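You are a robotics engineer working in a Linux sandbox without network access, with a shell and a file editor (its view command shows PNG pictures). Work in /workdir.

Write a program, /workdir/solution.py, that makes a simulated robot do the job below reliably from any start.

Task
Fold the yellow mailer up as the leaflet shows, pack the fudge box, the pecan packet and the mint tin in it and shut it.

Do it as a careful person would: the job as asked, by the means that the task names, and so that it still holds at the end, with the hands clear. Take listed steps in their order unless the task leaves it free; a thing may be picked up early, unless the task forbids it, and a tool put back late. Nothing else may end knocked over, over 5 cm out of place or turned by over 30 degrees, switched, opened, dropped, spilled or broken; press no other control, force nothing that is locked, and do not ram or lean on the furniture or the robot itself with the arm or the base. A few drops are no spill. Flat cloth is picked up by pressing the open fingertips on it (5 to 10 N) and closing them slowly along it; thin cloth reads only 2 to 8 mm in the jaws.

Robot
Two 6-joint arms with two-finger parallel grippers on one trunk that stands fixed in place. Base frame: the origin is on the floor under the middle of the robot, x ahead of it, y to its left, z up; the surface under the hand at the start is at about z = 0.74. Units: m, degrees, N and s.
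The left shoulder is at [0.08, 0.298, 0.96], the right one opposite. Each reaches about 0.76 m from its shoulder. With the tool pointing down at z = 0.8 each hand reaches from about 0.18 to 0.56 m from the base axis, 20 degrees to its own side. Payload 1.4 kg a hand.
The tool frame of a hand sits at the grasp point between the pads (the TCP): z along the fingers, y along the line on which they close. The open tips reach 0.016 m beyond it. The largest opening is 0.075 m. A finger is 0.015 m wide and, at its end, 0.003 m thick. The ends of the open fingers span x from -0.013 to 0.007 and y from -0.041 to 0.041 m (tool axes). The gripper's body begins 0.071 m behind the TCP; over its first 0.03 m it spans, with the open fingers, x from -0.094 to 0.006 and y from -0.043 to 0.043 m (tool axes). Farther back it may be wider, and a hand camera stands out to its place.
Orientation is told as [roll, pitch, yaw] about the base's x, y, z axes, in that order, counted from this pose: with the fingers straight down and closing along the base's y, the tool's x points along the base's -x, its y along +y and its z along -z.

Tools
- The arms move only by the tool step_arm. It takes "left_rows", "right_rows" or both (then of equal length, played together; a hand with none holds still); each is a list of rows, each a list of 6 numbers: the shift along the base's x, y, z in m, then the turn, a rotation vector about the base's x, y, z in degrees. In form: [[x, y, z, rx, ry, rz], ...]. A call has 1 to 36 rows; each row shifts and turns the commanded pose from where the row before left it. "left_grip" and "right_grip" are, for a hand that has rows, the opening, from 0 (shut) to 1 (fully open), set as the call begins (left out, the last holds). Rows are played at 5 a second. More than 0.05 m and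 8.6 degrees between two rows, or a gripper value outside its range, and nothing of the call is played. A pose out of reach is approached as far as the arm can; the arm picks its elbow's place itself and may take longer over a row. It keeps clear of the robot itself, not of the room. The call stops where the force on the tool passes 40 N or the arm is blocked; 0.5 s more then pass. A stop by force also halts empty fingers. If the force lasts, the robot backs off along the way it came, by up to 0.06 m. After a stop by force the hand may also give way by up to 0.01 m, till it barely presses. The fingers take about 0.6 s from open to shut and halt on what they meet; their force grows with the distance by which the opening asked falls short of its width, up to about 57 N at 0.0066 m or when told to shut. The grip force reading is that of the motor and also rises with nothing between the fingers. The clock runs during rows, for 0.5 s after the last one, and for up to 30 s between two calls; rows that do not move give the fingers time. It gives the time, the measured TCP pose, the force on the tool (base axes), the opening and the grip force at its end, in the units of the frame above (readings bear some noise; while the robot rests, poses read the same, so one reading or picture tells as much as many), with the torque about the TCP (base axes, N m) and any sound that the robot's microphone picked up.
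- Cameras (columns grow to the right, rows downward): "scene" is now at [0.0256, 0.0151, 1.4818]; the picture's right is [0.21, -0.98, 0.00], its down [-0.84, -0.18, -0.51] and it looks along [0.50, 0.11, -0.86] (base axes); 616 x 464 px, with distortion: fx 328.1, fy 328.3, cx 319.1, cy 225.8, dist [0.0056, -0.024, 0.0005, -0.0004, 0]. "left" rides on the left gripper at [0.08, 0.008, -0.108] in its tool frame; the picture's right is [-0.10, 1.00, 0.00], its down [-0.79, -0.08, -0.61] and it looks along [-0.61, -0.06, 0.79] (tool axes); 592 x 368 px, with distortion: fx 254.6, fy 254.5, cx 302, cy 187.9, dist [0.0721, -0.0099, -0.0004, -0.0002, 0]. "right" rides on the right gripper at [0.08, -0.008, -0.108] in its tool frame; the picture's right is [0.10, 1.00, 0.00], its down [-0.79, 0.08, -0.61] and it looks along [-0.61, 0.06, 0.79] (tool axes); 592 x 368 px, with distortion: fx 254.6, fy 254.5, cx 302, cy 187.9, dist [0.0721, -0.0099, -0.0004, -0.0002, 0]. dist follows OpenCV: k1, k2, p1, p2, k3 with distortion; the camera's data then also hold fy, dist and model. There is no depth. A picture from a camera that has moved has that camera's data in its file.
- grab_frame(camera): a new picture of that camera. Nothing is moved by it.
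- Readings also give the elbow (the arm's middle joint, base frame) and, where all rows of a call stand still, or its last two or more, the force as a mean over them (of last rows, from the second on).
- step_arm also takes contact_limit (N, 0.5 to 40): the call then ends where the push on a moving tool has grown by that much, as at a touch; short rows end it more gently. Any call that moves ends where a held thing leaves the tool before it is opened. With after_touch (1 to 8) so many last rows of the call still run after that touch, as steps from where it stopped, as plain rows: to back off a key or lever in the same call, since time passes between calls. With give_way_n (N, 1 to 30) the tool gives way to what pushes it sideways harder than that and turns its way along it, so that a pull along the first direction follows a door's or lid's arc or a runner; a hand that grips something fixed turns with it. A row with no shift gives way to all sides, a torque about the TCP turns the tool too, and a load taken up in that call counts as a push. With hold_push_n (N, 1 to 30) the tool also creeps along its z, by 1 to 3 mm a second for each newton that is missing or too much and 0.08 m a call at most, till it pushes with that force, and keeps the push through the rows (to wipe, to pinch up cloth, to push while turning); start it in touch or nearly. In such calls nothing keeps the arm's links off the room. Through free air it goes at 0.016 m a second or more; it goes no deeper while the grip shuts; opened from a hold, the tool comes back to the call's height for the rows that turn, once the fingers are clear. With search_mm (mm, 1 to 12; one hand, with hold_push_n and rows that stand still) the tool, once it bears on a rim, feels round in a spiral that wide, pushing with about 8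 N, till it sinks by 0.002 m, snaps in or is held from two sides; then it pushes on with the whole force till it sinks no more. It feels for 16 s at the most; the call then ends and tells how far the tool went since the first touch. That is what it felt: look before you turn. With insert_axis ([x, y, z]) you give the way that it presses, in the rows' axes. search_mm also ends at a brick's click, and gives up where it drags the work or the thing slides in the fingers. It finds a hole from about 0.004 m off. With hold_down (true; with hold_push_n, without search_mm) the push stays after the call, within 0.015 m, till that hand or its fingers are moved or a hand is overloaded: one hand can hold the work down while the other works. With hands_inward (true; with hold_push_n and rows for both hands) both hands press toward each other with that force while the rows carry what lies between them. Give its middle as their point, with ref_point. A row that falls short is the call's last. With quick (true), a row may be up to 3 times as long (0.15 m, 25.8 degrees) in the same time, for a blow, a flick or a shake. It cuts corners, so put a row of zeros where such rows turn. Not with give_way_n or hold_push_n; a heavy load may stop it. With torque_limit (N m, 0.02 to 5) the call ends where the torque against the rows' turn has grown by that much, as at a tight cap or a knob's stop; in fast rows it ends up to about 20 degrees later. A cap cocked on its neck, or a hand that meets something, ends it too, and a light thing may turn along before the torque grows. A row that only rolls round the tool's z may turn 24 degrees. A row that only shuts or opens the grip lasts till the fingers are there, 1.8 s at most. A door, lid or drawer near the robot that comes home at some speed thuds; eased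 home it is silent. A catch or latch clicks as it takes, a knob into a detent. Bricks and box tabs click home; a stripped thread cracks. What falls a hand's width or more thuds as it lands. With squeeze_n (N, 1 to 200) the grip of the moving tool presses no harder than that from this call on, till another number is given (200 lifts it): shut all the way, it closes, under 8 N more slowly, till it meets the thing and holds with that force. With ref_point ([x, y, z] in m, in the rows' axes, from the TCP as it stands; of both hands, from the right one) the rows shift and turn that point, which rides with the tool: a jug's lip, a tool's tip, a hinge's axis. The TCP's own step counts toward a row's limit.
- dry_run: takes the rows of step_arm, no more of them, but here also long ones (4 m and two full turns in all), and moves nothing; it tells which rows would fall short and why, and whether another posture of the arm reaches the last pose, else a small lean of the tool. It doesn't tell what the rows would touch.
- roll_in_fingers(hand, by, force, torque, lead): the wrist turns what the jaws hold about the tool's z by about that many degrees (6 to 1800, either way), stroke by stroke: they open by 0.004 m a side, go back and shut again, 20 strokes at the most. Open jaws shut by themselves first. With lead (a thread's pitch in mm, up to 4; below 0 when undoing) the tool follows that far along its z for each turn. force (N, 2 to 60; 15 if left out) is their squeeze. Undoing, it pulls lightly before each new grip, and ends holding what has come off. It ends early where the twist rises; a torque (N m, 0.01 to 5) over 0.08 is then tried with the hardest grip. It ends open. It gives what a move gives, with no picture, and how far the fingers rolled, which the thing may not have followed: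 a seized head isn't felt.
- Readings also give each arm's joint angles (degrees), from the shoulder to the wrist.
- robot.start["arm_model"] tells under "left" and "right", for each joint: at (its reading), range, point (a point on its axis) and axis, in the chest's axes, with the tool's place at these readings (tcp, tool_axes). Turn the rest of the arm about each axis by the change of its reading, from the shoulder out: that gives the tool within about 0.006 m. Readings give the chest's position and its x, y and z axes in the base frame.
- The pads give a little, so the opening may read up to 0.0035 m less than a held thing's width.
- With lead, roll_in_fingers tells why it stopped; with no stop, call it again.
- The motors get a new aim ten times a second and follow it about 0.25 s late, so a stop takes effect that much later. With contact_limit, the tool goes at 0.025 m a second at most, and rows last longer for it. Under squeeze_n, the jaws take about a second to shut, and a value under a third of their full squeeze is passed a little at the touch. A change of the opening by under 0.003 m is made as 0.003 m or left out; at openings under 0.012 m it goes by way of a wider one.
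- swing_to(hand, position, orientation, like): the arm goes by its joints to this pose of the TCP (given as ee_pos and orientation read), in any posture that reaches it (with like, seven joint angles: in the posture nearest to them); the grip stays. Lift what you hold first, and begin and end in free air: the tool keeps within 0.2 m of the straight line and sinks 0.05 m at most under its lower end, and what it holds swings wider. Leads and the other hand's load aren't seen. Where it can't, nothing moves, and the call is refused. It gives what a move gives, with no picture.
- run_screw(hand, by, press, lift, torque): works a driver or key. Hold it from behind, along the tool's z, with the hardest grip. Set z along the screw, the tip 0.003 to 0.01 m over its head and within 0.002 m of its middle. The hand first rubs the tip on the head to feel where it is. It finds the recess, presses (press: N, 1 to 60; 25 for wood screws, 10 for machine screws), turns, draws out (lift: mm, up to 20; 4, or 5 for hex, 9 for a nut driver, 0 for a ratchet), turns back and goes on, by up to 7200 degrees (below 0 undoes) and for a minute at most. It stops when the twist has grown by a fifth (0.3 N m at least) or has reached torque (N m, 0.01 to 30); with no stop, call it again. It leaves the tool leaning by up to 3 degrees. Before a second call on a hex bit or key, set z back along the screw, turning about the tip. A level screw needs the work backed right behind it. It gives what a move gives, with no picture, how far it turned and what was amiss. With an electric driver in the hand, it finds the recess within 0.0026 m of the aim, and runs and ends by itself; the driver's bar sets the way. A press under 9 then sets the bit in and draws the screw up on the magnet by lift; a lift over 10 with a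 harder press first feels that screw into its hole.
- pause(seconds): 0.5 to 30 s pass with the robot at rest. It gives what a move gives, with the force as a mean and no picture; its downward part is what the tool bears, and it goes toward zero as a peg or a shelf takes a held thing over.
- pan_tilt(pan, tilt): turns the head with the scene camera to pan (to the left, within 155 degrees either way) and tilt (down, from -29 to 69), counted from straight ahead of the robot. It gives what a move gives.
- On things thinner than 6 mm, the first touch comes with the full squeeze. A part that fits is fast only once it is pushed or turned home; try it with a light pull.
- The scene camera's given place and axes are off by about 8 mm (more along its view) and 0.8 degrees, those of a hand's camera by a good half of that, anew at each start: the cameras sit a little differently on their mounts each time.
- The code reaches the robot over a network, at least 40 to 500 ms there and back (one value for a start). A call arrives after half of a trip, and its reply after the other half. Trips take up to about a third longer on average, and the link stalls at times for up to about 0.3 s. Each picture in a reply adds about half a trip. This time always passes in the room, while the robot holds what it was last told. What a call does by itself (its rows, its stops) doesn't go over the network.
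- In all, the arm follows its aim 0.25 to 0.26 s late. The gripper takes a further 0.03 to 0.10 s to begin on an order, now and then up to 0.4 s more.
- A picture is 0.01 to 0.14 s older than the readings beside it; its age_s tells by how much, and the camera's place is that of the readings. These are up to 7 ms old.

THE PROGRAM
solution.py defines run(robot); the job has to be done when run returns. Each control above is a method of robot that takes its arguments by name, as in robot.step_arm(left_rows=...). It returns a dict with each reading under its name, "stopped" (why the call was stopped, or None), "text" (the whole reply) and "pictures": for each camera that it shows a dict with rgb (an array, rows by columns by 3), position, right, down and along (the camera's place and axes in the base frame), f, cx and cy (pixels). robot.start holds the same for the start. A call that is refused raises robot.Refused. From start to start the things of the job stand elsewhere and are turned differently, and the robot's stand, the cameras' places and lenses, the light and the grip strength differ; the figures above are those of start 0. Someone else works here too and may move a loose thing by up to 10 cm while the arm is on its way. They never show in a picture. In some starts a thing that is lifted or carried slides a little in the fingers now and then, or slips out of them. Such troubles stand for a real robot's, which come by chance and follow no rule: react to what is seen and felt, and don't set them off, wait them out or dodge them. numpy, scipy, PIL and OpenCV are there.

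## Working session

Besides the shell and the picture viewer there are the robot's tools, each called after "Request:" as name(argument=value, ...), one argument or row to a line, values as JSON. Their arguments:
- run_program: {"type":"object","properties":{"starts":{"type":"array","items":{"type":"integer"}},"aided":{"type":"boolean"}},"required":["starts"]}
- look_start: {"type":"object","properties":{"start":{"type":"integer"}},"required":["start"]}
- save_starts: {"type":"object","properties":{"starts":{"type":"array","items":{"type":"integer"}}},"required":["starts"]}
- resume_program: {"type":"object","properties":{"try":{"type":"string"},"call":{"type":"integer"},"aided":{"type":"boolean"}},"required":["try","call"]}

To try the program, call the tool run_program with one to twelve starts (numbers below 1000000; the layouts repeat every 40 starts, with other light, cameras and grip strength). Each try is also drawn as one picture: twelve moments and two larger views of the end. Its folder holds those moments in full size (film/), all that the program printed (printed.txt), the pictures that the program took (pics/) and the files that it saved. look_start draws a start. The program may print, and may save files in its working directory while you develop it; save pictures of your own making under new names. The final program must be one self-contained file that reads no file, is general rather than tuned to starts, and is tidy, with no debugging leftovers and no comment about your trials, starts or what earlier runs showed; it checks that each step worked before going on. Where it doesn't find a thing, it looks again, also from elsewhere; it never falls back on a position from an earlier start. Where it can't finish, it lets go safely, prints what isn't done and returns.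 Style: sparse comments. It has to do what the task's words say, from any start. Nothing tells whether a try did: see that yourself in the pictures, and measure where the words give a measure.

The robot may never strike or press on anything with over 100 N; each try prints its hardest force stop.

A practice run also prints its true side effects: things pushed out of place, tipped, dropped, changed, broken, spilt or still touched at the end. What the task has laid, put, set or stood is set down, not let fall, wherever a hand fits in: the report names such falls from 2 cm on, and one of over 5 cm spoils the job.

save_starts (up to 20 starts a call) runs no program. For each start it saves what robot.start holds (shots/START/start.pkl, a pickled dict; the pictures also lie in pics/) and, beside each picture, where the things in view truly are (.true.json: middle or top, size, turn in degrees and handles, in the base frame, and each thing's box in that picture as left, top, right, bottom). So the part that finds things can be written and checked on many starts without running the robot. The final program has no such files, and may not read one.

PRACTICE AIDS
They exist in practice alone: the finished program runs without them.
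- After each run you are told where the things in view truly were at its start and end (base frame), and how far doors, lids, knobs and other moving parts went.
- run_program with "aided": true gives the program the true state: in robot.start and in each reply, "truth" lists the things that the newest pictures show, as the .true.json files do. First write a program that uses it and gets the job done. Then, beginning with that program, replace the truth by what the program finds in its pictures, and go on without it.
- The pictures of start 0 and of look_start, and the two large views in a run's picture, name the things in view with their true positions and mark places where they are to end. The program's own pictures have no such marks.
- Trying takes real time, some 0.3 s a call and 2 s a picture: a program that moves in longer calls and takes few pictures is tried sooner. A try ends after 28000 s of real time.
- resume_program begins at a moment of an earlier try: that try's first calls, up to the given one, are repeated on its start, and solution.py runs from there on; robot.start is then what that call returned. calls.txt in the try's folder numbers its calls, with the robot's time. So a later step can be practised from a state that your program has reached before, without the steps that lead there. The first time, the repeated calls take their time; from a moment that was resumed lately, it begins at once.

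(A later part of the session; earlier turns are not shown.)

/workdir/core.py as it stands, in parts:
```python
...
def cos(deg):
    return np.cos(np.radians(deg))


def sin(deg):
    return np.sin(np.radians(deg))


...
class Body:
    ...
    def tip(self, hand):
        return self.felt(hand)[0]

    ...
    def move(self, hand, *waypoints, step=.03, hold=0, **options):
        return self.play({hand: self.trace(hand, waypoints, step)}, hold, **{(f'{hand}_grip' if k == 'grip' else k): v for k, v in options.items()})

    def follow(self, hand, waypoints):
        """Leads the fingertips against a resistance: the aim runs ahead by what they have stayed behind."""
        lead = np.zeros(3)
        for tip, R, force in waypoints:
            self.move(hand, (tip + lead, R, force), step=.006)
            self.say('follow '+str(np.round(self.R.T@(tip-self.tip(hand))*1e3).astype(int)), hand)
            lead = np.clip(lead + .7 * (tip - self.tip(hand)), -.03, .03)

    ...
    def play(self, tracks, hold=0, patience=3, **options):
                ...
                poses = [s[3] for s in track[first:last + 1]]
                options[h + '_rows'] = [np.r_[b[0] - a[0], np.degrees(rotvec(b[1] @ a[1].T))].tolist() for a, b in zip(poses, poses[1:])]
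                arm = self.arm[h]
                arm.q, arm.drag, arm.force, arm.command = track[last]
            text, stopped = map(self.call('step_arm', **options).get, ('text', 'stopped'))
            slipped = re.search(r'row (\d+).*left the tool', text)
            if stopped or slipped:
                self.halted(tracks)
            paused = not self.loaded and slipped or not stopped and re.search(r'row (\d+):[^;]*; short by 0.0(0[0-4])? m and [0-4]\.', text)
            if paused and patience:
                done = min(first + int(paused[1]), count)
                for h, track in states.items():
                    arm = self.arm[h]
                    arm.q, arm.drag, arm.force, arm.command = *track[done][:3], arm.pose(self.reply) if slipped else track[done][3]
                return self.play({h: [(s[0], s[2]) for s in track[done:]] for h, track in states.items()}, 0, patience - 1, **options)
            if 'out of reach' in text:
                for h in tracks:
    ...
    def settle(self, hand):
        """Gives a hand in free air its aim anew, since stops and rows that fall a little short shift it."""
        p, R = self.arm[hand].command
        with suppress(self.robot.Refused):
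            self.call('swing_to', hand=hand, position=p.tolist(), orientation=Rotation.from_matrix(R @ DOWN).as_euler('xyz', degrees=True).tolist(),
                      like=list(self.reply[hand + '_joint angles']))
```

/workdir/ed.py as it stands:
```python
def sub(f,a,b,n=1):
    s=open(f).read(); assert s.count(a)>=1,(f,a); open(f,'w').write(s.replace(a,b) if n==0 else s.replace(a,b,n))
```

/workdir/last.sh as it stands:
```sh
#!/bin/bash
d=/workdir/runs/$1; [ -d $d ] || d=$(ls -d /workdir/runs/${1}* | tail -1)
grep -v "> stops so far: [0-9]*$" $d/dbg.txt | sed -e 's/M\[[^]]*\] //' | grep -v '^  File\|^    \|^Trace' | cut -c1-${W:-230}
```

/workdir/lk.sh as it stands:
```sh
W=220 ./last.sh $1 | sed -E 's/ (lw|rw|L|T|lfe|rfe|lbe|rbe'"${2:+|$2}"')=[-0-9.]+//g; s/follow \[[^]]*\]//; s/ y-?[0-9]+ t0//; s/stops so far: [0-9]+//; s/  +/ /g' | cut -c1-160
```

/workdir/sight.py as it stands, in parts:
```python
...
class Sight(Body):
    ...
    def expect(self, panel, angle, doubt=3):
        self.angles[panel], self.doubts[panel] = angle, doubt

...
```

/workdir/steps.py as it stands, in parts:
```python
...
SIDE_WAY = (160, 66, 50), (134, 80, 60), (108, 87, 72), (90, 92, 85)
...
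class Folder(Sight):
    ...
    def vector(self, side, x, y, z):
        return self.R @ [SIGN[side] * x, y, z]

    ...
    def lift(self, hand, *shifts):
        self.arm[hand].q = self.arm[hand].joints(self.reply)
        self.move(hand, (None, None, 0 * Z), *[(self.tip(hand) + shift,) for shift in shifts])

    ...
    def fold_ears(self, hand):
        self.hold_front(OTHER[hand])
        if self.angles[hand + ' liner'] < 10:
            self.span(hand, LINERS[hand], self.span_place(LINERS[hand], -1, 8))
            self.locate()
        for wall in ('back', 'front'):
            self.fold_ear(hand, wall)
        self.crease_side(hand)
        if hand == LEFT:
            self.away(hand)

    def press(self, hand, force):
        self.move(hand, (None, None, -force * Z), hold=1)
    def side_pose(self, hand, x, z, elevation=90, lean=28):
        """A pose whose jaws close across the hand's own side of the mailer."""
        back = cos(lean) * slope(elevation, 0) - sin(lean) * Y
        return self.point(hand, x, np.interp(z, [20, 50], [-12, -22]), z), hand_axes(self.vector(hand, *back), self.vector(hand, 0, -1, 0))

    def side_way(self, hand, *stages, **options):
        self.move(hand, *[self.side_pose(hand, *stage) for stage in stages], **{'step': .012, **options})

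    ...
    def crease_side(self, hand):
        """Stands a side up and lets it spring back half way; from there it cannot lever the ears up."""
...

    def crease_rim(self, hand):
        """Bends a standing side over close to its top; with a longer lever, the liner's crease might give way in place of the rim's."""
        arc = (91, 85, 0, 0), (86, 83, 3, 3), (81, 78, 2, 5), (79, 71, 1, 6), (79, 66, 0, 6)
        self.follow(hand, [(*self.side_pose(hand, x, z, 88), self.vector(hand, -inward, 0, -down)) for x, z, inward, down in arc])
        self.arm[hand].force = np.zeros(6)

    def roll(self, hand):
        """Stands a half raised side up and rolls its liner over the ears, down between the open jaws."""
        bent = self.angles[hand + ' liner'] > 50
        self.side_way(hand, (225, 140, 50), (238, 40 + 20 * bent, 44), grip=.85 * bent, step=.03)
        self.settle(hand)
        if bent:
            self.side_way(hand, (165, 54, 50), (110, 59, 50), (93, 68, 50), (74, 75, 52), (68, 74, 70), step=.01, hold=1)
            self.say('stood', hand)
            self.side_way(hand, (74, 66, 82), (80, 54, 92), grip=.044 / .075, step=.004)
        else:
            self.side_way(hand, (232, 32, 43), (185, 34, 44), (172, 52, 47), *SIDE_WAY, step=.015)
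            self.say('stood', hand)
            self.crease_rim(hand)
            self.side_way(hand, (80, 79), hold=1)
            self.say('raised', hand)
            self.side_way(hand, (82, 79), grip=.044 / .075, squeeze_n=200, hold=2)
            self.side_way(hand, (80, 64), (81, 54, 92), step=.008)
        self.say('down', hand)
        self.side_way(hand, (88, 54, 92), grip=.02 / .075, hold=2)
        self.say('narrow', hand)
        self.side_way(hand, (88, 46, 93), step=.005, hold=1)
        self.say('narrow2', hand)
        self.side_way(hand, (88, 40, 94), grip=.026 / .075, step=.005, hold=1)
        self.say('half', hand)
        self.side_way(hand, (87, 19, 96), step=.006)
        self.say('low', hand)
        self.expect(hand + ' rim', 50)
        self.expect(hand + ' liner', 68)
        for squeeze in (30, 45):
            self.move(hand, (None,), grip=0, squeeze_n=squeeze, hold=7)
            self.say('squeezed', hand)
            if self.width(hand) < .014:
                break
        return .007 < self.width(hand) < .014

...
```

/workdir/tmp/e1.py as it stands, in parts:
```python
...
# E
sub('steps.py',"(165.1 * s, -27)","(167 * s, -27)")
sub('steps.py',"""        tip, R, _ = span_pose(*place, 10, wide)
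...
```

Request:
resume_program(
  try="110_start14",
  call=312,
  aided=true,
)

```text
start 14: the program ran to its end; ended at 731 s after 96 calls; force stops 1, the hardest at 40 N; side effects: care box left side is still touched; care box left inner is still touched; picture: runs/111_start14/film.png
truly, at the start (base frame, m): yellow mailer middle [0.306, -0.138, 0.741], turned -100.0 degrees; fudge box middle [0.286, 0.324, 0.749], turned -148.0 degrees; yellow mailer inside top [0.31, -0.138, 0.743], turned -100.0 degrees; pecan packet middle [0.505, 0.129, 0.748], turned 16.0 degrees; mint tin middle [0.493, -0.42, 0.748], turned -90.0 degrees; yellow mailer right outer wall middle [0.284, -0.261, 0.741], turned to -0.0 degrees (shut 90.0, open 0.0); yellow mailer right back ear middle [0.37, -0.265, 0.741], turned to 0.0 degrees (shut 90.0, open 0.0); yellow mailer right wall top middle [0.278, -0.297, 0.741], turned to 0.0 degrees (shut 90.0, open 0.0); yellow mailer back wall middle [0.392, -0.153, 0.741], turned to -0.0 degrees (shut 90.0, open 0.0); yellow mailer right inner wall middle [0.271, -0.331, 0.741], turned to 0.0 degrees (shut 90.0, open 0.0); yellow mailer right front ear middle [0.202, -0.234, 0.741], turned to -0.0 degrees (shut 90.0, open 0.0); yellow mailer right lid wing middle [0.456, -0.272, 0.741], turned to 0.0 degrees (shut 90.0, open 0.0); yellow mailer front wall middle [0.222, -0.122, 0.741], turned to 0.0 degrees (shut 90.0, open 0.0); yellow mailer left inner wall middle [0.342, 0.056, 0.741], turned to 0.0 degrees (shut 90.0, open 0.0); yellow mailer left front ear middle [0.243, -0.01, 0.741], turned to -0.0 degrees (shut 90.0, open 0.0); yellow mailer left wall top middle [0.335, 0.022, 0.741], turned to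 0.0 degrees (shut 90.0, open 0.0)
truly, at the end (base frame, m): yellow mailer middle [0.416, 0.02, 0.741], turned -85.0 degrees; fudge box middle [0.325, 0.391, 0.749], turned 148.0 degrees; yellow mailer inside top [0.42, 0.021, 0.743], turned -85.0 degrees; pecan packet middle [0.495, 0.369, 0.748], turned -17.0 degrees; mint tin middle [0.493, -0.42, 0.748], turned -90.0 degrees; yellow mailer left front ear middle [0.378, 0.107, 0.773], turned to 90.0 degrees (shut 90.0, open 0.0); yellow mailer left wall top middle [0.409, 0.109, 0.806], turned to 93.6 degrees (shut 90.0, open 0.0); yellow mailer left outer wall middle [0.408, 0.113, 0.774], turned to 90.4 degrees (shut 90.0, open 0.0); yellow mailer left inner wall middle [0.409, 0.107, 0.774], turned to 86.8 degrees (shut 90.0, open 0.0); yellow mailer left back ear middle [0.439, 0.113, 0.773], turned to 90.0 degrees (shut 90.0, open 0.0); yellow mailer front wall middle [0.362, 0.016, 0.774], turned to 89.0 degrees (shut 90.0, open 0.0); yellow mailer left lid wing middle [0.463, 0.131, 0.859], turned to 0.8 degrees (shut 90.0, open 0.0); yellow mailer back wall middle [0.47, 0.025, 0.774], turned to 89.1 degrees (shut 90.0, open 0.0); yellow mailer lid middle [0.472, 0.025, 0.859], turned to -0.2 degrees (shut 90.0, open 0.0); yellow mailer right inner wall middle [0.423, -0.066, 0.774], turned to 86.3 degrees (shut 90.0, open 0.0); yellow mailer right front ear middle [0.393, -0.072, 0.773], turned to 89.5 degrees (shut 90.0, open 0.0)
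truly, parts that move: yellow mailer right outer wall turns from 90 (shut) to 0 (open) degrees: -0 at the start, -2.3 to 90.5 on the way, 89.6 at the end; yellow mailer right back ear turns from 90 (shut) to 0 (open) degrees: 0 at the start, -4.7 to 142.3 on the way, 90 at the end; yellow mailer right wall top turns from 90 (shut) to 0 (open) degrees: 0 at the start, -3.6 to 100 on the way, 93.1 at the end; yellow mailer back wall turns from 90 (shut) to 0 (open) degrees: -0 at the start, -0.2 to 139.6 on the way, 89.1 at the end; yellow mailer right inner wall turns from 90 (shut) to 0 (open) degrees: 0 at the start, 0 to 106.3 on the way, 86.3 at the end; yellow mailer right front ear turns from 90 (shut) to 0 (open) degrees: -0 at the start, -5 to 154.2 on the way, 89.5 at the end; yellow mailer right lid wing turns from 90 (shut) to 0 (open) degrees: 0 at the start, -27.6 to 0.6 on the way, -10.4 at the end; yellow mailer front wall turns from 90 (shut) to 0 (open) degrees: 0 at the start, -0.3 to 140.1 on the way, 89 at the end
DIGEST
[330] 615s TROUBLE side stopped in row 1 (left hand): the force on the tool passed its limit at 40 N (the readings are from after the stop); the commanded pose is now the
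[336] 621s TROUBLE not locked left | M[0.411, 0.016, 0.741] y-87 t0 F=88 B=90 rfe=90 rbe=90 lt=51 li=27 ro=90.4 ri=4 rw=-11 
[408] 731s END 06:57:06 07:00:05 | M[0.416, 0.02, 0.741] y-85 t0 F=89 B=89 lfe=90 rfe=90 lbe=90 lo=90.4 lt=93.6 li=86.8 ri=86.3
```

```bash
cd /workdir && ./lk.sh 111_start14 'F|B' | cut -c1-130 | head -100 | grep -v '^$' | awk 'NR<=78'
```

```text
resumed ('110_start14', 312)
[313] see q0.98 err(1.2,-1.5,0.7) moved 1/0 B~91 | lt=1 li=26 ro=90.4 ri=4 
[316] stood l[-89 -19 94] e[-1 -3 -2] F[-3 -1 1] w0.0/39 | lo=89.7 lt=4 li=30 ro=90.4 ri=4 
[317] l[-93 -20 87] e[2 -2 -2] F[-2 -1 1] w0.0/39 | lo=89.9 lt=4 li=32 ro=90.4 ri=4 
[318] l[-86 -21 83] e[2 -3 -2] F[-5 -1 5] w0.0/39 | lo=90.4 lt=14 li=48 ro=90.4 ri=4 
[319] l[-83 -21 78] e[3 -3 -2] F[-3 -1 6] w0.0/39 | lo=90.4 lt=31 li=53 ro=90.4 ri=4 
[320] l[-79 -22 70] e[2 -3 -1] F[-1 1 5] w0.0/39 | lo=90.3 lt=66.7 li=48 ro=90.4 ri=4 
[321] l[-75 -28 58] e[-1 3 7] F[1 1 5] w0.0/38 | lo=86.7 lt=81.8 li=50 ro=90.4 ri=4 
[322] raised l[-78 -23 79] e[-2 1 0] F[0 -1 0] w0.0/39 | lo=75.5 lt=61.1 li=37 ro=90.4 ri=4 
[324] down l[-87 -23 70] e[6 1 -16] F[-3 -7 14] w44.8/1 | lo=73.9 lt=80.5 li=30 ro=90.4 ri=4 
[325] narrow l[-90 -22 71] e[2 0 -17] F[0 -5 12] w20.0/1 | lo=82.4 lt=89.2 li=18 ro=90.4 ri=4 
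[326] narrow2 l[-90 -22 70] e[2 1 -24] F[-3 -9 19] w20.2/2 | lo=82.3 lt=92.1 li=13 ro=90.4 ri=4 
[327] half l[-89 -22 69] e[1 3 -29] F[-3 -11 23] w26.4/1 | lo=80.8 lt=90.4 li=15 ro=90.4 ri=4 
[328] low l[-89 -22 65] e[2 10 -46] F[-2 -16 34] w26.4/1 | lo=81.0 lt=87.3 li=21 ro=90.4 ri=4 
 <329> stopped in row 1 (left hand): the force on the tool passed its limit at 40 N (the readings are from after the stop); the co
[330] 615s TROUBLE side stopped in row 1 (left hand): the force on the tool passed its limit at 40 N (the readings are from after 
[336] see q0.96 err(0.1,-1.5,0.4) moved 3/-0 B~90 lo~47 | lt=51 li=27 ro=90.4 ri=4 
[336] 621s TROUBLE not locked left
[337] see q0.96 err(0.0,-1.4,0.4) moved 0/-0 B~90 lo~47 | lt=51 li=27 ro=90.4 ri=4 
[340] stood l[-70 -21 73] e[2 -1 1] F[-2 -2 0] w63.7/1 | lo=88.4 lt=54 li=27 ro=90.4 ri=4 
[341] down l[-77 -20 56] e[-3 -2 -2] F[-1 -2 1] w43.7/0 | lo=89.5 lt=80.1 li=38 ro=90.4 ri=4 
[342] narrow l[-89 -19 56] e[1 -3 -2] F[0 1 1] w20.4/3 | lo=90.3 lt=95.0 li=51 ro=90.4 ri=4 
 <343> stopped in row 3 (left hand): the held thing left the tool; the commanded pose is now the measured one
[345] narrow2 l[-88 -18 52] e[0 -3 -6] F[-2 -2 5] w20.2/2 | lo=90.4 lt=99.2 li=53 ro=90.4 ri=4 
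[346] half l[-86 -15 45] e[-2 -3 -5] F[-2 -3 4] w26.4/2 | lo=89.5 lt=98.3 li=52 ro=90.4 ri=4 
[347] low l[-86 -9 29] e[-1 -3 -10] F[-2 -4 7] w26.8/5 | lo=90.4 lt=94.7 li=66.1 ro=90.4 ri=4 
[348] squeezed l[-93 -8 29] e[6 -4 -10] F[-5 -6 10] w11.8/29 | lo=90.4 lt=69.3 li=110.7 ro=90.4 ri=4 
[349] eased l[-93 -10 25] e[4 -4 2] F[1 2 -1] w15.8/1 | lo=89.7 lt=69.9 li=105.8 ro=90.4 ri=4 
[350] gripped l[-93 -10 25] e[4 -4 2] F[0 2 0] w10.4/5 | lo=90.4 lt=69.2 li=110.8 ro=90.4 ri=4 
[351] dragged l[-93 -13 22] e[4 -1 -7] F[-5 -2 23] w9.4/24 | lo=90.4 lt=69.0 li=111.0 ro=90.4 ri=4 
[353] eased l[-92 -13 26] e[3 -1 1] F[0 1 -2] w16.4/0 | lo=89.8 lt=69.6 li=107.4 ro=90.4 ri=4 
[354] gripped l[-93 -14 26] e[4 -1 1] F[-1 0 0] w10.1/7 | lo=90.4 lt=71.2 li=108.9 ro=90.4 ri=4 
 <355> heard: click, click 
[355] dragged l[-94 -18 10] e[5 3 5] F[-2 1 12] w10.3/9 | lo=90.4 lt=81.7 li=98.6 ro=90.4 ri=4 
[358] off l[-90 -21 90] e[0 -1 -2] F[-1 0 -1] w23.0/0 | lo=89.6 lt=82.1 li=97.2 ro=90.4 ri=4 
[360] l[-90 -24 76] e[3 2 2] F[0 0 1] w0.0/38 | lo=89.6 lt=82.1 li=97.2 ro=90.4 ri=4 
[361] l[-87 -22 73] e[3 1 1] F[-2 -1 0] w0.0/39 | lo=89.6 lt=82.1 li=97.2 ro=90.4 ri=4 
[362] felt l[-86 -21 72] e[1 1 -10] F[-2 -3 10] w0.0/39 | lo=90.4 lt=82.1 li=97.2 ro=90.4 ri=4 
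[363] seated l[-86 -24 69] e[2 3 -7] F[-2 -4 25] w0.0/39 | lo=90.4 lt=94.2 li=86.2 ro=90.4 ri=4 
[366] see q0.97 err(1.0,-1.1,1.3) moved 3/1 B~89 lo~88 | lt=93.1 ro=90.4 ri=4 
[370] pinched l[-95 -26 45] e[5 5 3] F[-1 -2 3] w9.1/32 | lo=90.3 lt=93.0 li=87.5 ro=90.4 ri=4 
[371] holds l[-95 -27 44] e[5 6 4] F[-2 0 11] w9.1/31 | lo=90.3 lt=93.0 li=87.5 ro=90.4 ri=4 
[376] see q0.97 err(1.2,-1.6,1.0) moved 1/-0 ro~48 | lo=90.3 lt=93.0 li=87.4 rt=1 ri=18 
[379] stood r[92 -21 93] e[-2 -1 -1] F[2 -1 0] w0.0/38 | lo=90.3 lt=93.0 li=87.4 ro=90.1 rt=4 ri=21 
[380] r[95 -20 87] e[-4 -2 -2] F[3 -1 2] w0.0/39 | lo=90.3 lt=93.0 li=87.4 ro=90.1 rt=3 ri=21 
[381] r[91 -20 85] e[-8 -3 -3] F[6 -2 5] w0.0/38 | lo=90.3 lt=93.0 li=87.4 ro=90.4 rt=9 ri=24 
[382] r[86 -21 82] e[-12 -4 -7] F[5 -2 10] w0.0/38 | lo=90.3 lt=93.0 li=87.4 ro=90.4 rt=30 ri=32 
[383] r[82 -21 72] e[-13 -5 -7] F[5 -2 12] w0.0/39 | lo=90.3 lt=93.0 li=87.4 ro=90.4 rt=99.3 ri=26 
[384] r[82 -21 71] e[-15 -5 -12] F[4 -2 17] w0.0/38 | lo=90.3 lt=93.0 li=87.4 ro=90.4 rt=100.0 ri=26 
[385] raised r[85 -18 80] e[-5 -4 -1] F[1 0 0] w0.0/39 | lo=90.3 lt=93.0 li=87.4 ro=89.1 rt=66.2 ri=21 
[387] down r[79 -20 57] e[2 -2 -3] F[2 -2 2] w43.6/0 | lo=90.3 lt=93.0 li=87.4 ro=88.5 rt=92.1 ri=32 
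[388] narrow r[87 -18 57] e[1 -4 -3] F[-1 1 1] w20.4/4 | lo=90.3 lt=93.1 li=87.3 ro=90.4 rt=99.1 ri=49 
 <389> stopped in row 3 (right hand): the held thing left the tool; the commanded pose is now the measured one
[391] narrow2 r[86 -17 54] e[2 -3 -8] F[2 -2 5] w20.2/3 | lo=90.3 lt=93.1 li=87.3 ro=90.4 rt=99.4 ri=54 
[392] half r[84 -15 48] e[4 -4 -8] F[2 -5 7] w26.4/2 | lo=90.3 lt=93.1 li=87.3 ro=88.9 rt=98.1 ri=53 
[393] low r[84 -8 35] e[3 -4 -16] F[4 -6 10] w26.6/5 | lo=90.3 lt=93.1 li=87.3 ro=90.4 rt=98.8 ri=60.6 
[394] squeezed r[87 -5 36] e[0 -7 -17] F[8 -6 12] w16.6/26 | lo=90.4 lt=93.1 li=87.3 ro=90.5 rt=71.9 ri=100.1 
[395] squeezed r[89 -3 36] e[-2 -9 -17] F[9 -5 10] w10.7/46 | lo=90.4 lt=93.3 li=87.1 ro=90.4 rt=73.8 ri=106.3 
 <396> heard: click, click 
[396] eased r[89 -11 26] e[0 -3 1] F[-1 3 0] w15.7/0 | lo=90.4 lt=93.4 li=87.0 ro=89.6 rt=80.4 ri=98.9 
[397] gripped r[89 -12 26] e[0 -3 1] F[1 0 -1] w9.6/19 | lo=90.4 lt=93.6 li=86.8 ro=90.4 rt=80.9 ri=99.5 
[399] off r[87 -20 89] e[3 -2 -1] F[0 1 0] w22.6/0 | lo=90.3 lt=93.6 li=86.8 ro=89.6 rt=81.3 ri=98.0 
[401] r[87 -23 77] e[0 1 1] F[0 0 1] w0.0/38 | lo=90.4 lt=93.6 li=86.8 ro=89.6 rt=81.3 ri=98.0 
[402] r[87 -23 76] e[-1 2 -3] F[1 -1 6] w0.0/39 | lo=90.4 lt=93.6 li=86.8 ro=89.7 rt=81.3 ri=98.0 
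[403] felt r[87 -23 75] e[0 1 -14] F[2 -3 12] w0.0/39 | lo=90.4 lt=93.6 li=86.8 ro=90.4 rt=85.1 ri=94.2 
[404] seated r[87 -25 70] e[0 4 -10] F[2 -5 26] w0.0/39 | lo=90.4 lt=93.6 li=86.8 ro=90.4 rt=94.2 ri=86.2 
[407] see q0.97 err(-1.3,-1.3,1.2) moved 5/2 ro~88 | lo=90.4 lt=93.6 li=86.8 rt=93.1 
[408] 731s END 06:57:06 07:00:05
```

```bash
cd /workdir && python3 - <<'E'
import re
s=open('steps.py').read()
a=s.index("    def crease_rim(self, hand):"); b=s.index("        self.side_way(hand, (87, 19, 96), step=.006)")
new='''    def crease_rim(self, hand):
        """Stands a half raised side up and bends it over close to its top: under a longer lever, the liner's crease may yield instead."""
        self.side_way(hand, (225, 140, 50), (238, 40, 44), grip=0, step=.03)
        self.settle(hand)
        self.side_way(hand, (232, 32, 43), (185, 34, 44), (172, 52, 47), *SIDE_WAY, step=.015)
        self.say('stood', hand)
        arc = (90, 85, 0, 0), (85, 83, 3, 3), (80, 78, 2, 5), (78, 71, 1, 6), (78, 66, 0, 6)
        self.follow(hand, [(*self.side_pose(hand, x, z, 88), self.vector(hand, -inward, 0, -down)) for x, z, inward, down in arc])
        self.lift(hand, .07 * Z)
        self.expect(hand + ' rim', 50)

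    def roll(self, hand):
        """Stands a half raised side up and rolls its liner over the ears, down between the open jaws."""
        self.side_way(hand, (225, 140, 50), (225, 60, 46), grip=.85, squeeze_n=200, step=.03)
        self.settle(hand)
        self.side_way(hand, (165, 54, 50), (110, 59, 50), (93, 68, 50), (74, 75, 52), (68, 74, 70), step=.01, hold=1)
        self.say('stood', hand)
        self.side_way(hand, (74, 66, 82), (80, 54, 92), grip=.044 / .075, step=.004)
        self.say('down', hand)
        self.side_way(hand, (88, 53, 92), grip=.02 / .075, hold=2)
        self.say('narrow', hand)
        self.side_way(hand, (88, 40, 94), grip=.026 / .075, step=.005, hold=1)
        self.say('half', hand)
'''
s=s[:a]+new+s[b:]
open('steps.py','w').write(s)
from ed import sub
sub('steps.py',"""        self.expect(hand + ' rim', 50)
        self.expect(hand + ' liner', 68)
""","""        self.expect(hand + ' liner', 62)
""")
sub('steps.py',"""            self.crease_side(hand)
        if self.angles[hand + ' wall'] > 75:
""","""            self.crease_side(hand)
        if self.angles[hand + ' rim'] < 25:
            self.crease_rim(hand)
        if self.angles[hand + ' wall'] > 75:
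""")
E
sed -n '/def try_side/,/def close_side/p' steps.py
```

```text
    def try_side(self, hand):
        self.locate()
        if self.angles[hand + ' wall'] < 25:
            self.crease_side(hand)
        if self.angles[hand + ' rim'] < 25:
            self.crease_rim(hand)
        if self.angles[hand + ' wall'] > 75:
            self.side_way(hand, (90, 110), step=.03)
            self.settle(hand)
            self.seat(hand)
        elif self.roll(hand):
            self.lock(hand)
            self.leave_side(hand)
            self.seat(hand)
        else:
            self.leave_side(hand)
        self.side_way(hand, (120, 140, 80), (215, 150, 60), step=.03)

    def close_side(self, hand):
```

Request:
resume_program(
  try="110_start14",
  call=312,
  aided=true,
)

```text
start 14: the program ran to its end; ended at 801 s after 133 calls; force stops 0; side effects: care box left side is still touched; care box left inner is still touched; picture: runs/112_start14/film.png
truly, at the start (base frame, m): yellow mailer middle [0.306, -0.138, 0.741], turned -100.0 degrees; fudge box middle [0.286, 0.324, 0.749], turned -148.0 degrees; yellow mailer inside top [0.31, -0.138, 0.743], turned -100.0 degrees; pecan packet middle [0.505, 0.129, 0.748], turned 16.0 degrees; mint tin middle [0.493, -0.42, 0.748], turned -90.0 degrees; yellow mailer right outer wall middle [0.284, -0.261, 0.741], turned to -0.0 degrees (shut 90.0, open 0.0); yellow mailer right back ear middle [0.37, -0.265, 0.741], turned to 0.0 degrees (shut 90.0, open 0.0); yellow mailer right wall top middle [0.278, -0.297, 0.741], turned to 0.0 degrees (shut 90.0, open 0.0); yellow mailer back wall middle [0.392, -0.153, 0.741], turned to -0.0 degrees (shut 90.0, open 0.0); yellow mailer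 right inner wall middle [0.271, -0.331, 0.741], turned to 0.0 degrees (shut 90.0, open 0.0); yellow mailer right front ear middle [0.202, -0.234, 0.741], turned to -0.0 degrees (shut 90.0, open 0.0); yellow mailer right lid wing middle [0.456, -0.272, 0.741], turned to 0.0 degrees (shut 90.0, open 0.0); yellow mailer front wall middle [0.222, -0.122, 0.741], turned to 0.0 degrees (shut 90.0, open 0.0); yellow mailer left inner wall middle [0.342, 0.056, 0.741], turned to 0.0 degrees (shut 90.0, open 0.0); yellow mailer left front ear middle [0.243, -0.01, 0.741], turned to -0.0 degrees (shut 90.0, open 0.0); yellow mailer left wall top middle [0.335, 0.022, 0.741], turned to 0.0 degrees (shut 90.0, open 0.0)
truly, at the end (base frame, m): yellow mailer middle [0.422, 0.034, 0.741], turned -83.0 degrees; fudge box middle [0.325, 0.391, 0.749], turned 148.0 degrees; yellow mailer inside top [0.426, 0.034, 0.743], turned -83.0 degrees; pecan packet middle [0.495, 0.369, 0.748], turned -17.0 degrees; mint tin middle [0.493, -0.42, 0.748], turned -90.0 degrees; yellow mailer left front ear middle [0.381, 0.119, 0.773], turned to 90.0 degrees (shut 90.0, open 0.0); yellow mailer left wall top middle [0.412, 0.122, 0.806], turned to 93.9 degrees (shut 90.0, open 0.0); yellow mailer left outer wall middle [0.411, 0.126, 0.774], turned to 90.4 degrees (shut 90.0, open 0.0); yellow mailer left inner wall middle [0.412, 0.12, 0.774], turned to 86.5 degrees (shut 90.0, open 0.0); yellow mailer left back ear middle [0.442, 0.127, 0.773], turned to 90.0 degrees (shut 90.0, open 0.0); yellow mailer front wall middle [0.368, 0.027, 0.774], turned to 88.5 degrees (shut 90.0, open 0.0); yellow mailer left lid wing middle [0.465, 0.145, 0.859], turned to 0.8 degrees (shut 90.0, open 0.0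); yellow mailer back wall middle [0.476, 0.04, 0.774], turned to 89.4 degrees (shut 90.0, open 0.0); yellow mailer lid middle [0.478, 0.04, 0.859], turned to -0.9 degrees (shut 90.0, open 0.0); yellow mailer right inner wall middle [0.432, -0.052, 0.774], turned to 86.2 degrees (shut 90.0, open 0.0); yellow mailer right front ear middle [0.402, -0.059, 0.773], turned to 89.5 degrees (shut 90.0, open 0.0)
truly, parts that move: yellow mailer right outer wall turns from 90 (shut) to 0 (open) degrees: -0 at the start, -0 to 90.5 on the way, 89.6 at the end; yellow mailer right back ear turns from 90 (shut) to 0 (open) degrees: 0 at the start, 0 to 91.4 on the way, 90 at the end; yellow mailer right wall top turns from 90 (shut) to 0 (open) degrees: 0 at the start, 0 to 99.2 on the way, 93.1 at the end; yellow mailer back wall turns from 90 (shut) to 0 (open) degrees: -0 at the start, -0 to 90.9 on the way, 89.4 at the end; yellow mailer right inner wall turns from 90 (shut) to 0 (open) degrees: 0 at the start, 0 to 103.2 on the way, 86.2 at the end; yellow mailer right front ear turns from 90 (shut) to 0 (open) degrees: -0 at the start, -0 to 91.8 on the way, 89.5 at the end; yellow mailer right lid wing turns from 90 (shut) to 0 (open) degrees: 0 at the start, -10.6 to 0 on the way, -10.4 at the end; yellow mailer front wall turns from 90 (shut) to 0 (open) degrees: 0 at the start, 0 to 88.5 on the way, 88.5 at the end
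DIGEST
[378] 696s TROUBLE not locked right | M[0.42, 0.033, 0.741] y-84 t0 F=88 B=90 lfe=90 lbe=90 lo=90.4 lt=94.0 li=86.4 rt=11 ri=18 
[391] 717s TROUBLE not locked right | M[0.419, 0.036, 0.741] y-84 t0 F=88 B=90 lfe=90 lbe=90 lo=90.4 lt=94.0 li=86.4 rt=52 ri=19 L=-1 
[399] 731s TROUBLE side a move fell short roll>side_way>move>play | M[0.419, 0.036, 0.741] y-84 t0 F=88 B=90 lfe=90 rfe=89 lbe=90 rbe=89 lo=90.4 lt=94.0 li=86.4 ro=89.3 r
[405] 738s TROUBLE not locked right | M[0.419, 0.036, 0.741] y-84 t0 F=88 B=90 lfe=90 lbe=90 lo=90.4 lt=94.0 li=86.4 rt=46 ri=23 L=-1 
[414] 753s TROUBLE side a move fell short roll>side_way>move>play>play | M[0.421, 0.035, 0.741] y-83 t0 F=88 B=90 lfe=90 rfe=90 lbe=90 rbe=90 lo=90.4 lt=94.0 li=86.4 ro=9
[420] 760s TROUBLE not locked right | M[0.421, 0.035, 0.741] y-83 t0 F=88 B=90 lfe=90 lbe=90 lo=90.4 lt=94.0 li=86.4 rt=46 ri=24 L=-1 
[445] 801s END 07:01:29 07:05:16 | M[0.422, 0.034, 0.741] y-83 t0 F=88 B=89 lfe=90 rfe=90 lbe=90 lo=90.4 lt=93.9 li=86.5 ri=86.2
```

```bash
cd /workdir && ./lk.sh 112_start14 'F|B' | cut -c1-150 | grep -v '^$' | awk 'NR<=84' | sed -E 's/ ro=90.4 ri=4//; s/lo=90.[34] lt=9[34].[0-9] li=8[67].[0-9]//'
```

```text
resumed ('110_start14', 312)
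[313] see q0.98 err(1.1,-1.5,0.7) moved 1/0 B~91 | lt=1 li=26 
[316] stood l[-89 -19 94] e[-1 -3 -2] F[-2 0 2] w0.0/39 | lo=89.5 lt=4 li=30 
[317] l[-92 -19 88] e[2 -3 -3] F[-3 0 1] w0.0/38 | lo=90.1 lt=4 li=32 
[318] l[-85 -20 84] e[2 -4 -3] F[-5 -1 4] w0.0/39 | lo=90.4 lt=14 li=49 
[319] l[-82 -20 78] e[4 -5 -2] F[-4 0 6] w0.0/38 | lo=90.4 lt=32 li=53 
[320] l[-77 -22 70] e[2 -5 -1] F[-1 2 6] w0.0/38 | lo=90.4 lt=65.1 li=49 
[321] l[-76 -26 60] e[0 -1 4] F[1 2 4] w0.0/39 | lo=86.5 lt=81.1 li=50 
[325] stood l[-70 -20 73] e[2 -2 1] F[-2 -2 0] w63.8/0 | lo=89.9 lt=50 li=31 
[326] down l[-77 -19 58] e[-3 -3 -4] F[-1 -1 1] w43.9/0 | lo=90.2 lt=73.1 li=42 
[327] narrow l[-90 -18 57] e[2 -4 -4] F[0 0 2] w20.6/4 | lo=90.4 lt=87.2 li=56 
[328] half l[-87 -16 46] e[-1 -2 -6] F[-1 -2 2] w25.9/2 | lo=90.3 lt=98.8 li=50 
[329] low l[-88 -12 31] e[1 0 -12] F[-3 -5 10] w26.8/6 | lo=90.4 lt=98.8 li=60.6 
[330] squeezed l[-91 -10 31] e[4 -2 -12] F[-8 -5 12] w17.5/26 | lo=90.5 lt=72.9 li=98.1 
[331] squeezed l[-94 -9 32] e[7 -3 -13] F[-10 -5 10] w10.9/50 | lo=90.4 lt=67.9 li=112.0 
[332] eased l[-92 -8 29] e[3 -7 -2] F[1 3 0] w15.4/1 | lo=90.4 lt=69.9 li=104.1 
[333] gripped l[-93 -8 29] e[4 -6 -2] F[0 1 0] w10.2/7 | lo=90.4 lt=69.4 li=110.6 
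 <334> heard: click, click
[334] dragged l[-94 -13 9] e[5 -1 6] F[-3 1 12] w10.6/8 | lo=90.4 lt=82.3 li=98.0 
[337] off l[-88 -21 91] e[-2 -1 -3] F[0 1 -1] w22.2/0 | lo=89.6 lt=82.6 li=96.7 
[339] l[-90 -24 77] e[3 2 1] F[0 1 1] w0.0/37 | lo=89.6 lt=82.6 li=96.7 
[340] l[-87 -22 73] e[2 1 0] F[-2 -1 2] w0.0/37 | lo=89.6 lt=82.6 li=96.7 
[341] felt l[-87 -22 72] e[2 1 -11] F[-1 -3 13] w0.0/37 | lo=90.4 lt=83.8 li=96.5 
[342] seated l[-87 -25 67] e[2 4 -7] F[-2 -4 24] w0.0/37 |  
[345] see q0.97 err(0.7,-1.2,0.8) moved 3/0 B~90 lo~89 | lt=93.0 li=86.3 
[349] pinched l[-95 -26 44] e[5 5 4] F[-1 -1 4] w9.1/31 | lo=90.0 lt=93.2 li=87.2 
[350] holds l[-95 -28 43] e[5 6 5] F[-1 -1 11] w9.1/31 | lo=90.1 lt=93.2 li=87.2 
[355] see q0.96 err(1.1,-1.2,1.0) moved 0/0 ro~48 | lo=90.1 lt=93.2 li=87.2 rt=1 ri=18 
[358] stood r[92 -19 91] e[-2 -3 1] F[2 -1 0] w0.0/39 | lo=90.2 lt=93.2 li=87.2 ro=90.3 rt=3 ri=20 
[359] r[94 -19 86] e[-4 -3 -1] F[2 -2 1] w0.0/39 | lo=90.2 lt=93.2 li=87.2 ro=90.1 rt=3 ri=20 
[360] r[91 -20 84] e[-9 -5 -2] F[6 -2 7] w0.0/38 | lo=90.2 lt=93.2 li=87.2 ro=90.4 rt=9 ri=21 
[361] r[92 -20 80] e[-19 -5 -4] F[7 -1 10] w0.0/38 | lo=90.2 lt=93.2 li=87.2 ro=90.4 rt=7 ri=20 
[362] r[91 -21 79] e[-29 -6 -12] F[8 -5 17] w0.0/39 | lo=90.2 lt=93.2 li=87.2 ro=90.4 rt=10 ri=20 
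 <363> right hand out of reach, approached as far as the arm can: row 2 (row 2: the arm would meet the other arm; short by 0.003 m and 0.0 degrees)
 <364> right hand out of reach, approached as far as the arm can: row 2 (row 2: the arm would meet the other arm; short by 0.004 m and 1.0 degrees)
[365] r[91 -20 79] e[-38 -7 -22] F[8 -4 18] w0.0/38 | lo=90.2 lt=93.2 li=87.2 ro=90.4 rt=11 ri=20 
[369] stood r[107 -12 72] e[-39 -10 2] F[12 -3 9] w62.4/0 |  ro=90.5 rt=20 ri=19 
[370] down r[99 -11 82] e[-19 -11 -28] F[8 -5 17] w43.6/0 |  ro=90.4 rt=18 ri=19 
[371] narrow r[94 -13 71] e[-6 -9 -18] F[3 0 5] w19.4/0 |  ro=90.4 rt=8 ri=18 
[372] half r[103 -7 56] e[-15 -11 -16] F[6 -3 9] w25.7/0 |  ro=90.4 rt=14 ri=20 
[373] low r[110 0 47] e[-23 -12 -28] F[10 -5 18] w25.2/0 |  ro=90.4 rt=20 ri=20 
[374] squeezed r[101 2 38] e[-14 -14 -19] F[6 -3 10] w0.0/10 |  ro=90.4 rt=17 ri=26 
[376] off r[94 -18 89] e[-4 -4 -1] F[0 1 -1] w21.8/0 |  ro=86.4 rt=12 ri=18 
[378] see q0.88 err(1.3,-2.0,2.0) moved 19/4 ro~39 |  rt=11 ri=18 
[378] 696s TROUBLE not locked right
[379] see q0.88 err(0.9,-2.2,1.9) moved 0/-0 ro~41 |  rt=11 ri=18 
[382] stood r[114 -8 73] e[-46 -14 1] F[12 -3 7] w62.6/0 |  ro=90.5 rt=36 ri=18 
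[383] down r[103 -6 80] e[-23 -16 -26] F[7 -5 13] w43.0/0 |  ro=90.4 rt=59 ri=18 
[384] narrow r[94 -5 79] e[-6 -17 -26] F[2 -2 10] w19.4/0 |  ro=90.4 rt=54 ri=18 
[385] half r[96 18 79] e[-8 -37 -39] F[5 -2 13] w26.0/0 |  ro=90.4 rt=60 ri=18 
[386] low r[93 28 75] e[-6 -40 -56] F[7 -8 20] w25.7/0 |  ro=90.4 rt=99.0 ri=18 
[387] squeezed r[82 30 73] e[5 -42 -54] F[2 -5 17] w0.0/14 |  ro=86.0 rt=92.0 ri=19 
[389] off r[89 -17 91] e[1 -5 -3] F[1 1 0] w22.0/0 |  ro=61.4 rt=71.0 ri=26 
[391] see q0.94 err(-0.7,-1.3,0.8) moved 5/-1 ro~49 |  rt=52 ri=19 
[391] 717s TROUBLE not locked right
[392] see q0.94 err(-0.6,-1.4,0.8) moved 0/0 ro~49 |  rt=52 ri=19 
[395] stood r[70 -22 72] e[-2 0 2] F[1 -1 1] w63.8/0 |  ro=87.9 rt=64.8 ri=22 
[396] down r[76 -20 57] e[4 -2 -3] F[2 -2 2] w43.9/0 |  ro=89.5 rt=89.0 ri=32 
[397] narrow r[89 -19 57] e[-1 -3 -4] F[0 0 2] w20.6/4 |  ro=90.4 rt=99.1 ri=50 
[398] half r[86 -15 48] e[2 -3 -8] F[3 -3 5] w26.0/2 |  ro=89.2 rt=98.3 ri=53 
 <399> right hand out of reach, approached as far as the arm can: row 3 (row 3: the arm would meet the other arm; short by 0.006 m and 0.0 degrees)
[399] 731s TROUBLE side a move fell short roll>side_way>move>play
 <402> right hand out of reach, approached as far as the arm can: row 1 (row 1: the arm would meet the other arm; short by 0.005 m and 0.0 degrees)
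[405] see q0.94 err(0.4,-1.4,1.1) moved 1/0 ro~30 |  rt=46 ri=23 
[405] 738s TROUBLE not locked right
[406] see q0.94 err(0.4,-1.3,1.1) moved 0/0 ro~28 |  rt=46 ri=23 
[409] stood r[70 -22 72] e[-2 0 2] F[2 -1 0] w64.2/0 |  ro=86.8 rt=61.1 ri=28 
[410] down r[78 -21 57] e[2 -1 -3] F[2 0 1] w44.2/0 |  ro=87.1 rt=86.4 ri=37 
[411] narrow r[89 -20 57] e[-1 -2 -4] F[0 1 2] w18.8/3 |  ro=90.4 rt=99.0 ri=55 
[412] half r[85 -16 49] e[3 -3 -9] F[2 -4 5] w26.0/2 |  ro=89.9 rt=98.7 ri=52 
 <413> right hand out of reach, approached as far as the arm can: row 3 (row 3: the arm would meet the other arm; short by 0.004 m and 0.0 degrees)
 <414> right hand out of reach, approached as far as the arm can: row 2 (row 2: the arm would meet the other arm; short by 0.005 m and 0.0 degrees)
[414] 753s TROUBLE side a move fell short roll>side_way>move>play>play
 <417> right hand out of reach, approached as far as the arm can: row 1 (row 1: the arm would meet the other arm; short by 0.005 m and 0.0 degrees)
[420] see q0.94 err(0.4,-1.4,1.2) moved 2/1 ro~28 |  rt=46 ri=24 
[420] 760s TROUBLE not locked right
[421] see q0.93 err(0.1,-1.4,1.1) moved 0/-0 ro~29 |  rt=46 ri=24 
[424] stood r[71 -22 69] e[-3 0 5] F[1 -1 0] w64.2/0 |  ro=84.8 rt=62.1 ri=32 
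[425] down r[78 -21 56] e[2 -1 -2] F[1 -3 1] w44.2/1 |  ro=87.4 rt=83.6 ri=41 
[426] narrow r[89 -20 55] e[-1 -2 -2] F[-1 1 2] w20.5/4 |  ro=89.4 rt=97.4 ri=56 
[427] half r[86 -17 48] e[2 -1 -8] F[2 -5 5] w25.9/2 |  ro=89.8 rt=98.5 ri=53 
[428] low r[88 -11 36] e[-1 -1 -17] F[3 -6 10] w26.9/6 |  ro=90.4 rt=98.6 ri=60.9 
[429] squeezed r[89 -9 37] e[-2 -3 -18] F[7 -7 14] w17.4/26 |  ro=90.5 rt=73.7 ri=96.8 
[430] squeezed r[92 -7 36] e[-5 -5 -17] F[9 -6 10] w10.7/46 |  ro=90.4 rt=77.1 ri=103.2 
```

```bash
cd /workdir && python3 - <<'E'
from ed import sub
sub('steps.py','''        self.side_way(hand, (225, 140, 50), (238, 40, 44), grip=0, step=.03)
''','''        def arc(radius, angle, inward=0, down=0):
            return *self.side_pose(hand, 96 - radius * sin(angle), 69 + radius * cos(angle), 88), self.vector(hand, -inward, 0, -down)
        self.side_way(hand, (225, 140, 50), (238, 40, 44), grip=0, step=.03)
''')
sub('steps.py','''        arc = (90, 85, 0, 0), (85, 83, 3, 3), (80, 78, 2, 5), (78, 71, 1, 6), (78, 66, 0, 6)
        self.follow(hand, [(*self.side_pose(hand, x, z, 88), self.vector(hand, -inward, 0, -down)) for x, z, inward, down in arc])
''','''        for radius in (21, 27, 33):
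            self.move(hand, arc(radius, 10), step=.006, hold=1)
            self.move(hand, arc(radius, 40, 3, 2), arc(radius, 65, 3, 4.5), step=.004, hold=2)
            self.say('bent', hand)
            if (self.tip(hand) - arc(radius, 65)[0]) @ self.vector(hand, 1, 0, 0) < .009:
                break
        self.follow(hand, [arc(radius, 85, 1, 5), arc(radius, 102, 0, 5)])
''')
sub('core.py',"short by 0.0(0[0-4])? m and [0-4]","short by 0.0(0[0-8])? m and [0-4]")
E
```

```text
(no output)
```

Request:
resume_program(
  try="110_start14",
  call=312,
  aided=true,
)

```text
start 14: the program ran to its end; ended at 712 s after 72 calls; force stops 0; side effects: care box left side is still touched; care box left inner is still touched; picture: runs/113_start14/film.png
truly, at the start (base frame, m): yellow mailer middle [0.306, -0.138, 0.741], turned -100.0 degrees; fudge box middle [0.286, 0.324, 0.749], turned -148.0 degrees; yellow mailer inside top [0.31, -0.138, 0.743], turned -100.0 degrees; pecan packet middle [0.505, 0.129, 0.748], turned 16.0 degrees; mint tin middle [0.493, -0.42, 0.748], turned -90.0 degrees; yellow mailer right outer wall middle [0.284, -0.261, 0.741], turned to -0.0 degrees (shut 90.0, open 0.0); yellow mailer right back ear middle [0.37, -0.265, 0.741], turned to 0.0 degrees (shut 90.0, open 0.0); yellow mailer right wall top middle [0.278, -0.297, 0.741], turned to 0.0 degrees (shut 90.0, open 0.0); yellow mailer back wall middle [0.392, -0.153, 0.741], turned to -0.0 degrees (shut 90.0, open 0.0); yellow mailer right inner wall middle [0.271, -0.331, 0.741], turned to 0.0 degrees (shut 90.0, open 0.0); yellow mailer right front ear middle [0.202, -0.234, 0.741], turned to -0.0 degrees (shut 90.0, open 0.0); yellow mailer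 right lid wing middle [0.456, -0.272, 0.741], turned to 0.0 degrees (shut 90.0, open 0.0); yellow mailer front wall middle [0.222, -0.122, 0.741], turned to 0.0 degrees (shut 90.0, open 0.0); yellow mailer left inner wall middle [0.342, 0.056, 0.741], turned to 0.0 degrees (shut 90.0, open 0.0); yellow mailer left front ear middle [0.243, -0.01, 0.741], turned to -0.0 degrees (shut 90.0, open 0.0); yellow mailer left wall top middle [0.335, 0.022, 0.741], turned to 0.0 degrees (shut 90.0, open 0.0)
truly, at the end (base frame, m): yellow mailer middle [0.415, 0.019, 0.741], turned -85.0 degrees; fudge box middle [0.325, 0.391, 0.749], turned 148.0 degrees; yellow mailer inside top [0.419, 0.02, 0.743], turned -85.0 degrees; pecan packet middle [0.495, 0.369, 0.748], turned -17.0 degrees; mint tin middle [0.493, -0.42, 0.748], turned -90.0 degrees; yellow mailer left front ear middle [0.378, 0.107, 0.773], turned to 90.0 degrees (shut 90.0, open 0.0); yellow mailer left wall top middle [0.408, 0.108, 0.806], turned to 93.3 degrees (shut 90.0, open 0.0); yellow mailer left outer wall middle [0.408, 0.112, 0.774], turned to 90.4 degrees (shut 90.0, open 0.0); yellow mailer left inner wall middle [0.408, 0.106, 0.774], turned to 87.1 degrees (shut 90.0, open 0.0); yellow mailer left back ear middle [0.438, 0.111, 0.773], turned to 89.9 degrees (shut 90.0, open 0.0); yellow mailer front wall middle [0.361, 0.015, 0.774], turned to 89.1 degrees (shut 90.0, open 0.0); yellow mailer left lid wing middle [0.461, 0.129, 0.859], turned to 0.8 degrees (shut 90.0, open 0.0); yellow mailer back wall middle [0.469, 0.024, 0.774], turned to 89.7 degrees (shut 90.0, open 0.0); yellow mailer lid middle [0.47, 0.024, 0.859], turned to -0.7 degrees (shut 90.0, open 0.0); yellow mailer right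 inner wall middle [0.422, -0.067, 0.774], turned to 86.7 degrees (shut 90.0, open 0.0); yellow mailer right front ear middle [0.392, -0.073, 0.773], turned to 89.5 degrees (shut 90.0, open 0.0)
truly, parts that move: yellow mailer right outer wall turns from 90 (shut) to 0 (open) degrees: -0 at the start, -0 to 90.5 on the way, 89.6 at the end; yellow mailer right back ear turns from 90 (shut) to 0 (open) degrees: 0 at the start, 0 to 92.5 on the way, 90 at the end; yellow mailer right wall top turns from 90 (shut) to 0 (open) degrees: 0 at the start, 0 to 99 on the way, 92.6 at the end; yellow mailer back wall turns from 90 (shut) to 0 (open) degrees: -0 at the start, -0 to 90.9 on the way, 89.7 at the end; yellow mailer right inner wall turns from 90 (shut) to 0 (open) degrees: 0 at the start, 0 to 103.2 on the way, 86.7 at the end; yellow mailer right front ear turns from 90 (shut) to 0 (open) degrees: -0 at the start, -0 to 92.9 on the way, 89.5 at the end; yellow mailer right lid wing turns from 90 (shut) to 0 (open) degrees: 0 at the start, -10.6 to 0 on the way, -10.5 at the end; yellow mailer front wall turns from 90 (shut) to 0 (open) degrees: 0 at the start, 0 to 89.1 on the way, 89.1 at the end
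DIGEST
[384] 712s END 07:06:40 07:08:46 | M[0.415, 0.019, 0.741] y-85 t0 F=89 B=90 lfe=90 rfe=90 lbe=90 lo=90.4 lt=93.3 li=87.1 ri=86.7
```

Request:
resume_program(
  try="110_start19",
  call=308,
  aided=true,
)

```text
start 19: the program ran to its end; ended at 699 s after 77 calls; force stops 0; side effects: care box left side is still touched; care box left inner is still touched; picture: runs/114_start19/film.png
truly, at the start (base frame, m): yellow mailer middle [0.54, -0.058, 0.741], turned 119.0 degrees; fudge box middle [0.407, 0.368, 0.749], turned 127.0 degrees; yellow mailer inside top [0.536, -0.06, 0.743], turned 119.0 degrees; pecan packet middle [0.342, 0.258, 0.748], turned 10.0 degrees; mint tin middle [0.399, -0.381, 0.748], turned 41.0 degrees; yellow mailer lid middle [0.389, -0.14, 0.741], turned to -0.0 degrees (shut 90.0, open 0.0); yellow mailer tuck flap middle [0.318, -0.179, 0.741], turned to -0.0 degrees (shut 90.0, open 0.0); yellow mailer left lid wing middle [0.44, -0.233, 0.741], turned to 0.0 degrees (shut 90.0, open 0.0); yellow mailer right lid wing middle [0.339, -0.047, 0.741], turned to 0.0 degrees (shut 90.0, open 0.0); yellow mailer back wall middle [0.464, -0.1, 0.741], turned to -0.0 degrees (shut 90.0, open 0.0); yellow mailer left back ear middle [0.52, -0.199, 0.741], turned to 0.0 degrees (shut 90.0, open 0.0); yellow mailer right back ear middle [0.411, 0.001, 0.741], turned to 0.0 degrees (shut 90.0, open 0.0); yellow mailer left outer wall middle [0.6, -0.169, 0.741], turned to -0.0 degrees (shut 90.0, open 0.0); yellow mailer right outer wall middle [0.48, 0.052, 0.741], turned to -0.0 degrees (shut 90.0, open 0.0); yellow mailer left wall top middle [0.617, -0.2, 0.741], turned to 0.0 degrees (shut 90.0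, open 0.0); yellow mailer right wall top middle [0.462, 0.084, 0.741], turned to 0.0 degrees (shut 90.0, open 0.0)
truly, at the end (base frame, m): yellow mailer middle [0.41, 0.024, 0.741], turned -87.0 degrees; fudge box middle [0.407, 0.368, 0.749], turned 127.0 degrees; yellow mailer inside top [0.414, 0.024, 0.743], turned -87.0 degrees; pecan packet middle [0.306, 0.403, 0.748], turned -44.0 degrees; mint tin middle [0.399, -0.381, 0.748], turned 41.0 degrees; yellow mailer left front ear middle [0.375, 0.112, 0.773], turned to 89.8 degrees (shut 90.0, open 0.0); yellow mailer left back ear middle [0.436, 0.115, 0.773], turned to 89.8 degrees (shut 90.0, open 0.0); yellow mailer front wall middle [0.356, 0.021, 0.774], turned to 89.2 degrees (shut 90.0, open 0.0); yellow mailer left lid wing middle [0.463, 0.132, 0.859], turned to -4.0 degrees (shut 90.0, open 0.0); yellow mailer back wall middle [0.464, 0.026, 0.774], turned to 89.4 degrees (shut 90.0, open 0.0); yellow mailer lid middle [0.466, 0.026, 0.859], turned to -0.7 degrees (shut 90.0, open 0.0); yellow mailer right inner wall middle [0.414, -0.063, 0.774], turned to 86.4 degrees (shut 90.0, open 0.0); yellow mailer right front ear middle [0.383, -0.068, 0.773], turned to 89.5 degrees (shut 90.0, open 0.0); yellow mailer right wall top middle [0.414, -0.066, 0.806], turned to 93.0 degrees (shut 90.0, open 0.0); yellow mailer right outer wall middle [0.414, -0.07, 0.774], turned to 89.6 degrees (shut 90.0, open 0.0); yellow mailer right back ear middle [0.444, -0.065, 0.773], turned to 89.5 degrees (shut 90.0, open 0.0)
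truly, parts that move: yellow mailer lid turns from 90 (shut) to 0 (open) degrees: -0 at the start, -1.4 to 0.3 on the way, -0.7 at the end; yellow mailer tuck flap turns from 90 (shut) to 0 (open) degrees: -0 at the start, -0 to -0 on the way, 0 at the end; yellow mailer left lid wing turns from 90 (shut) to 0 (open) degrees: 0 at the start, -16.9 to 0.6 on the way, -4 at the end; yellow mailer right lid wing turns from 90 (shut) to 0 (open) degrees: 0 at the start, 0 to 3 on the way, 0.9 at the end; yellow mailer back wall turns from 90 (shut) to 0 (open) degrees: -0 at the start, -0.1 to 139.9 on the way, 89.4 at the end; yellow mailer left back ear turns from 90 (shut) to 0 (open) degrees: 0 at the start, -5.5 to 144.3 on the way, 89.8 at the end; yellow mailer right back ear turns from 90 (shut) to 0 (open) degrees: 0 at the start, -4.9 to 145.3 on the way, 89.5 at the end; yellow mailer left outer wall turns from 90 (shut) to 0 (open) degrees: -0 at the start, -2.2 to 90.5 on the way, 90.3 at the end
DIGEST
[385] 699s END 07:16:18 07:18:36 | M[0.41, 0.024, 0.741] y-87 t0 F=89 B=89 lfe=90 rfe=90 lbe=90 lo=90.3 lt=93.1 li=87.3 ri=86.4 lw=-4
```

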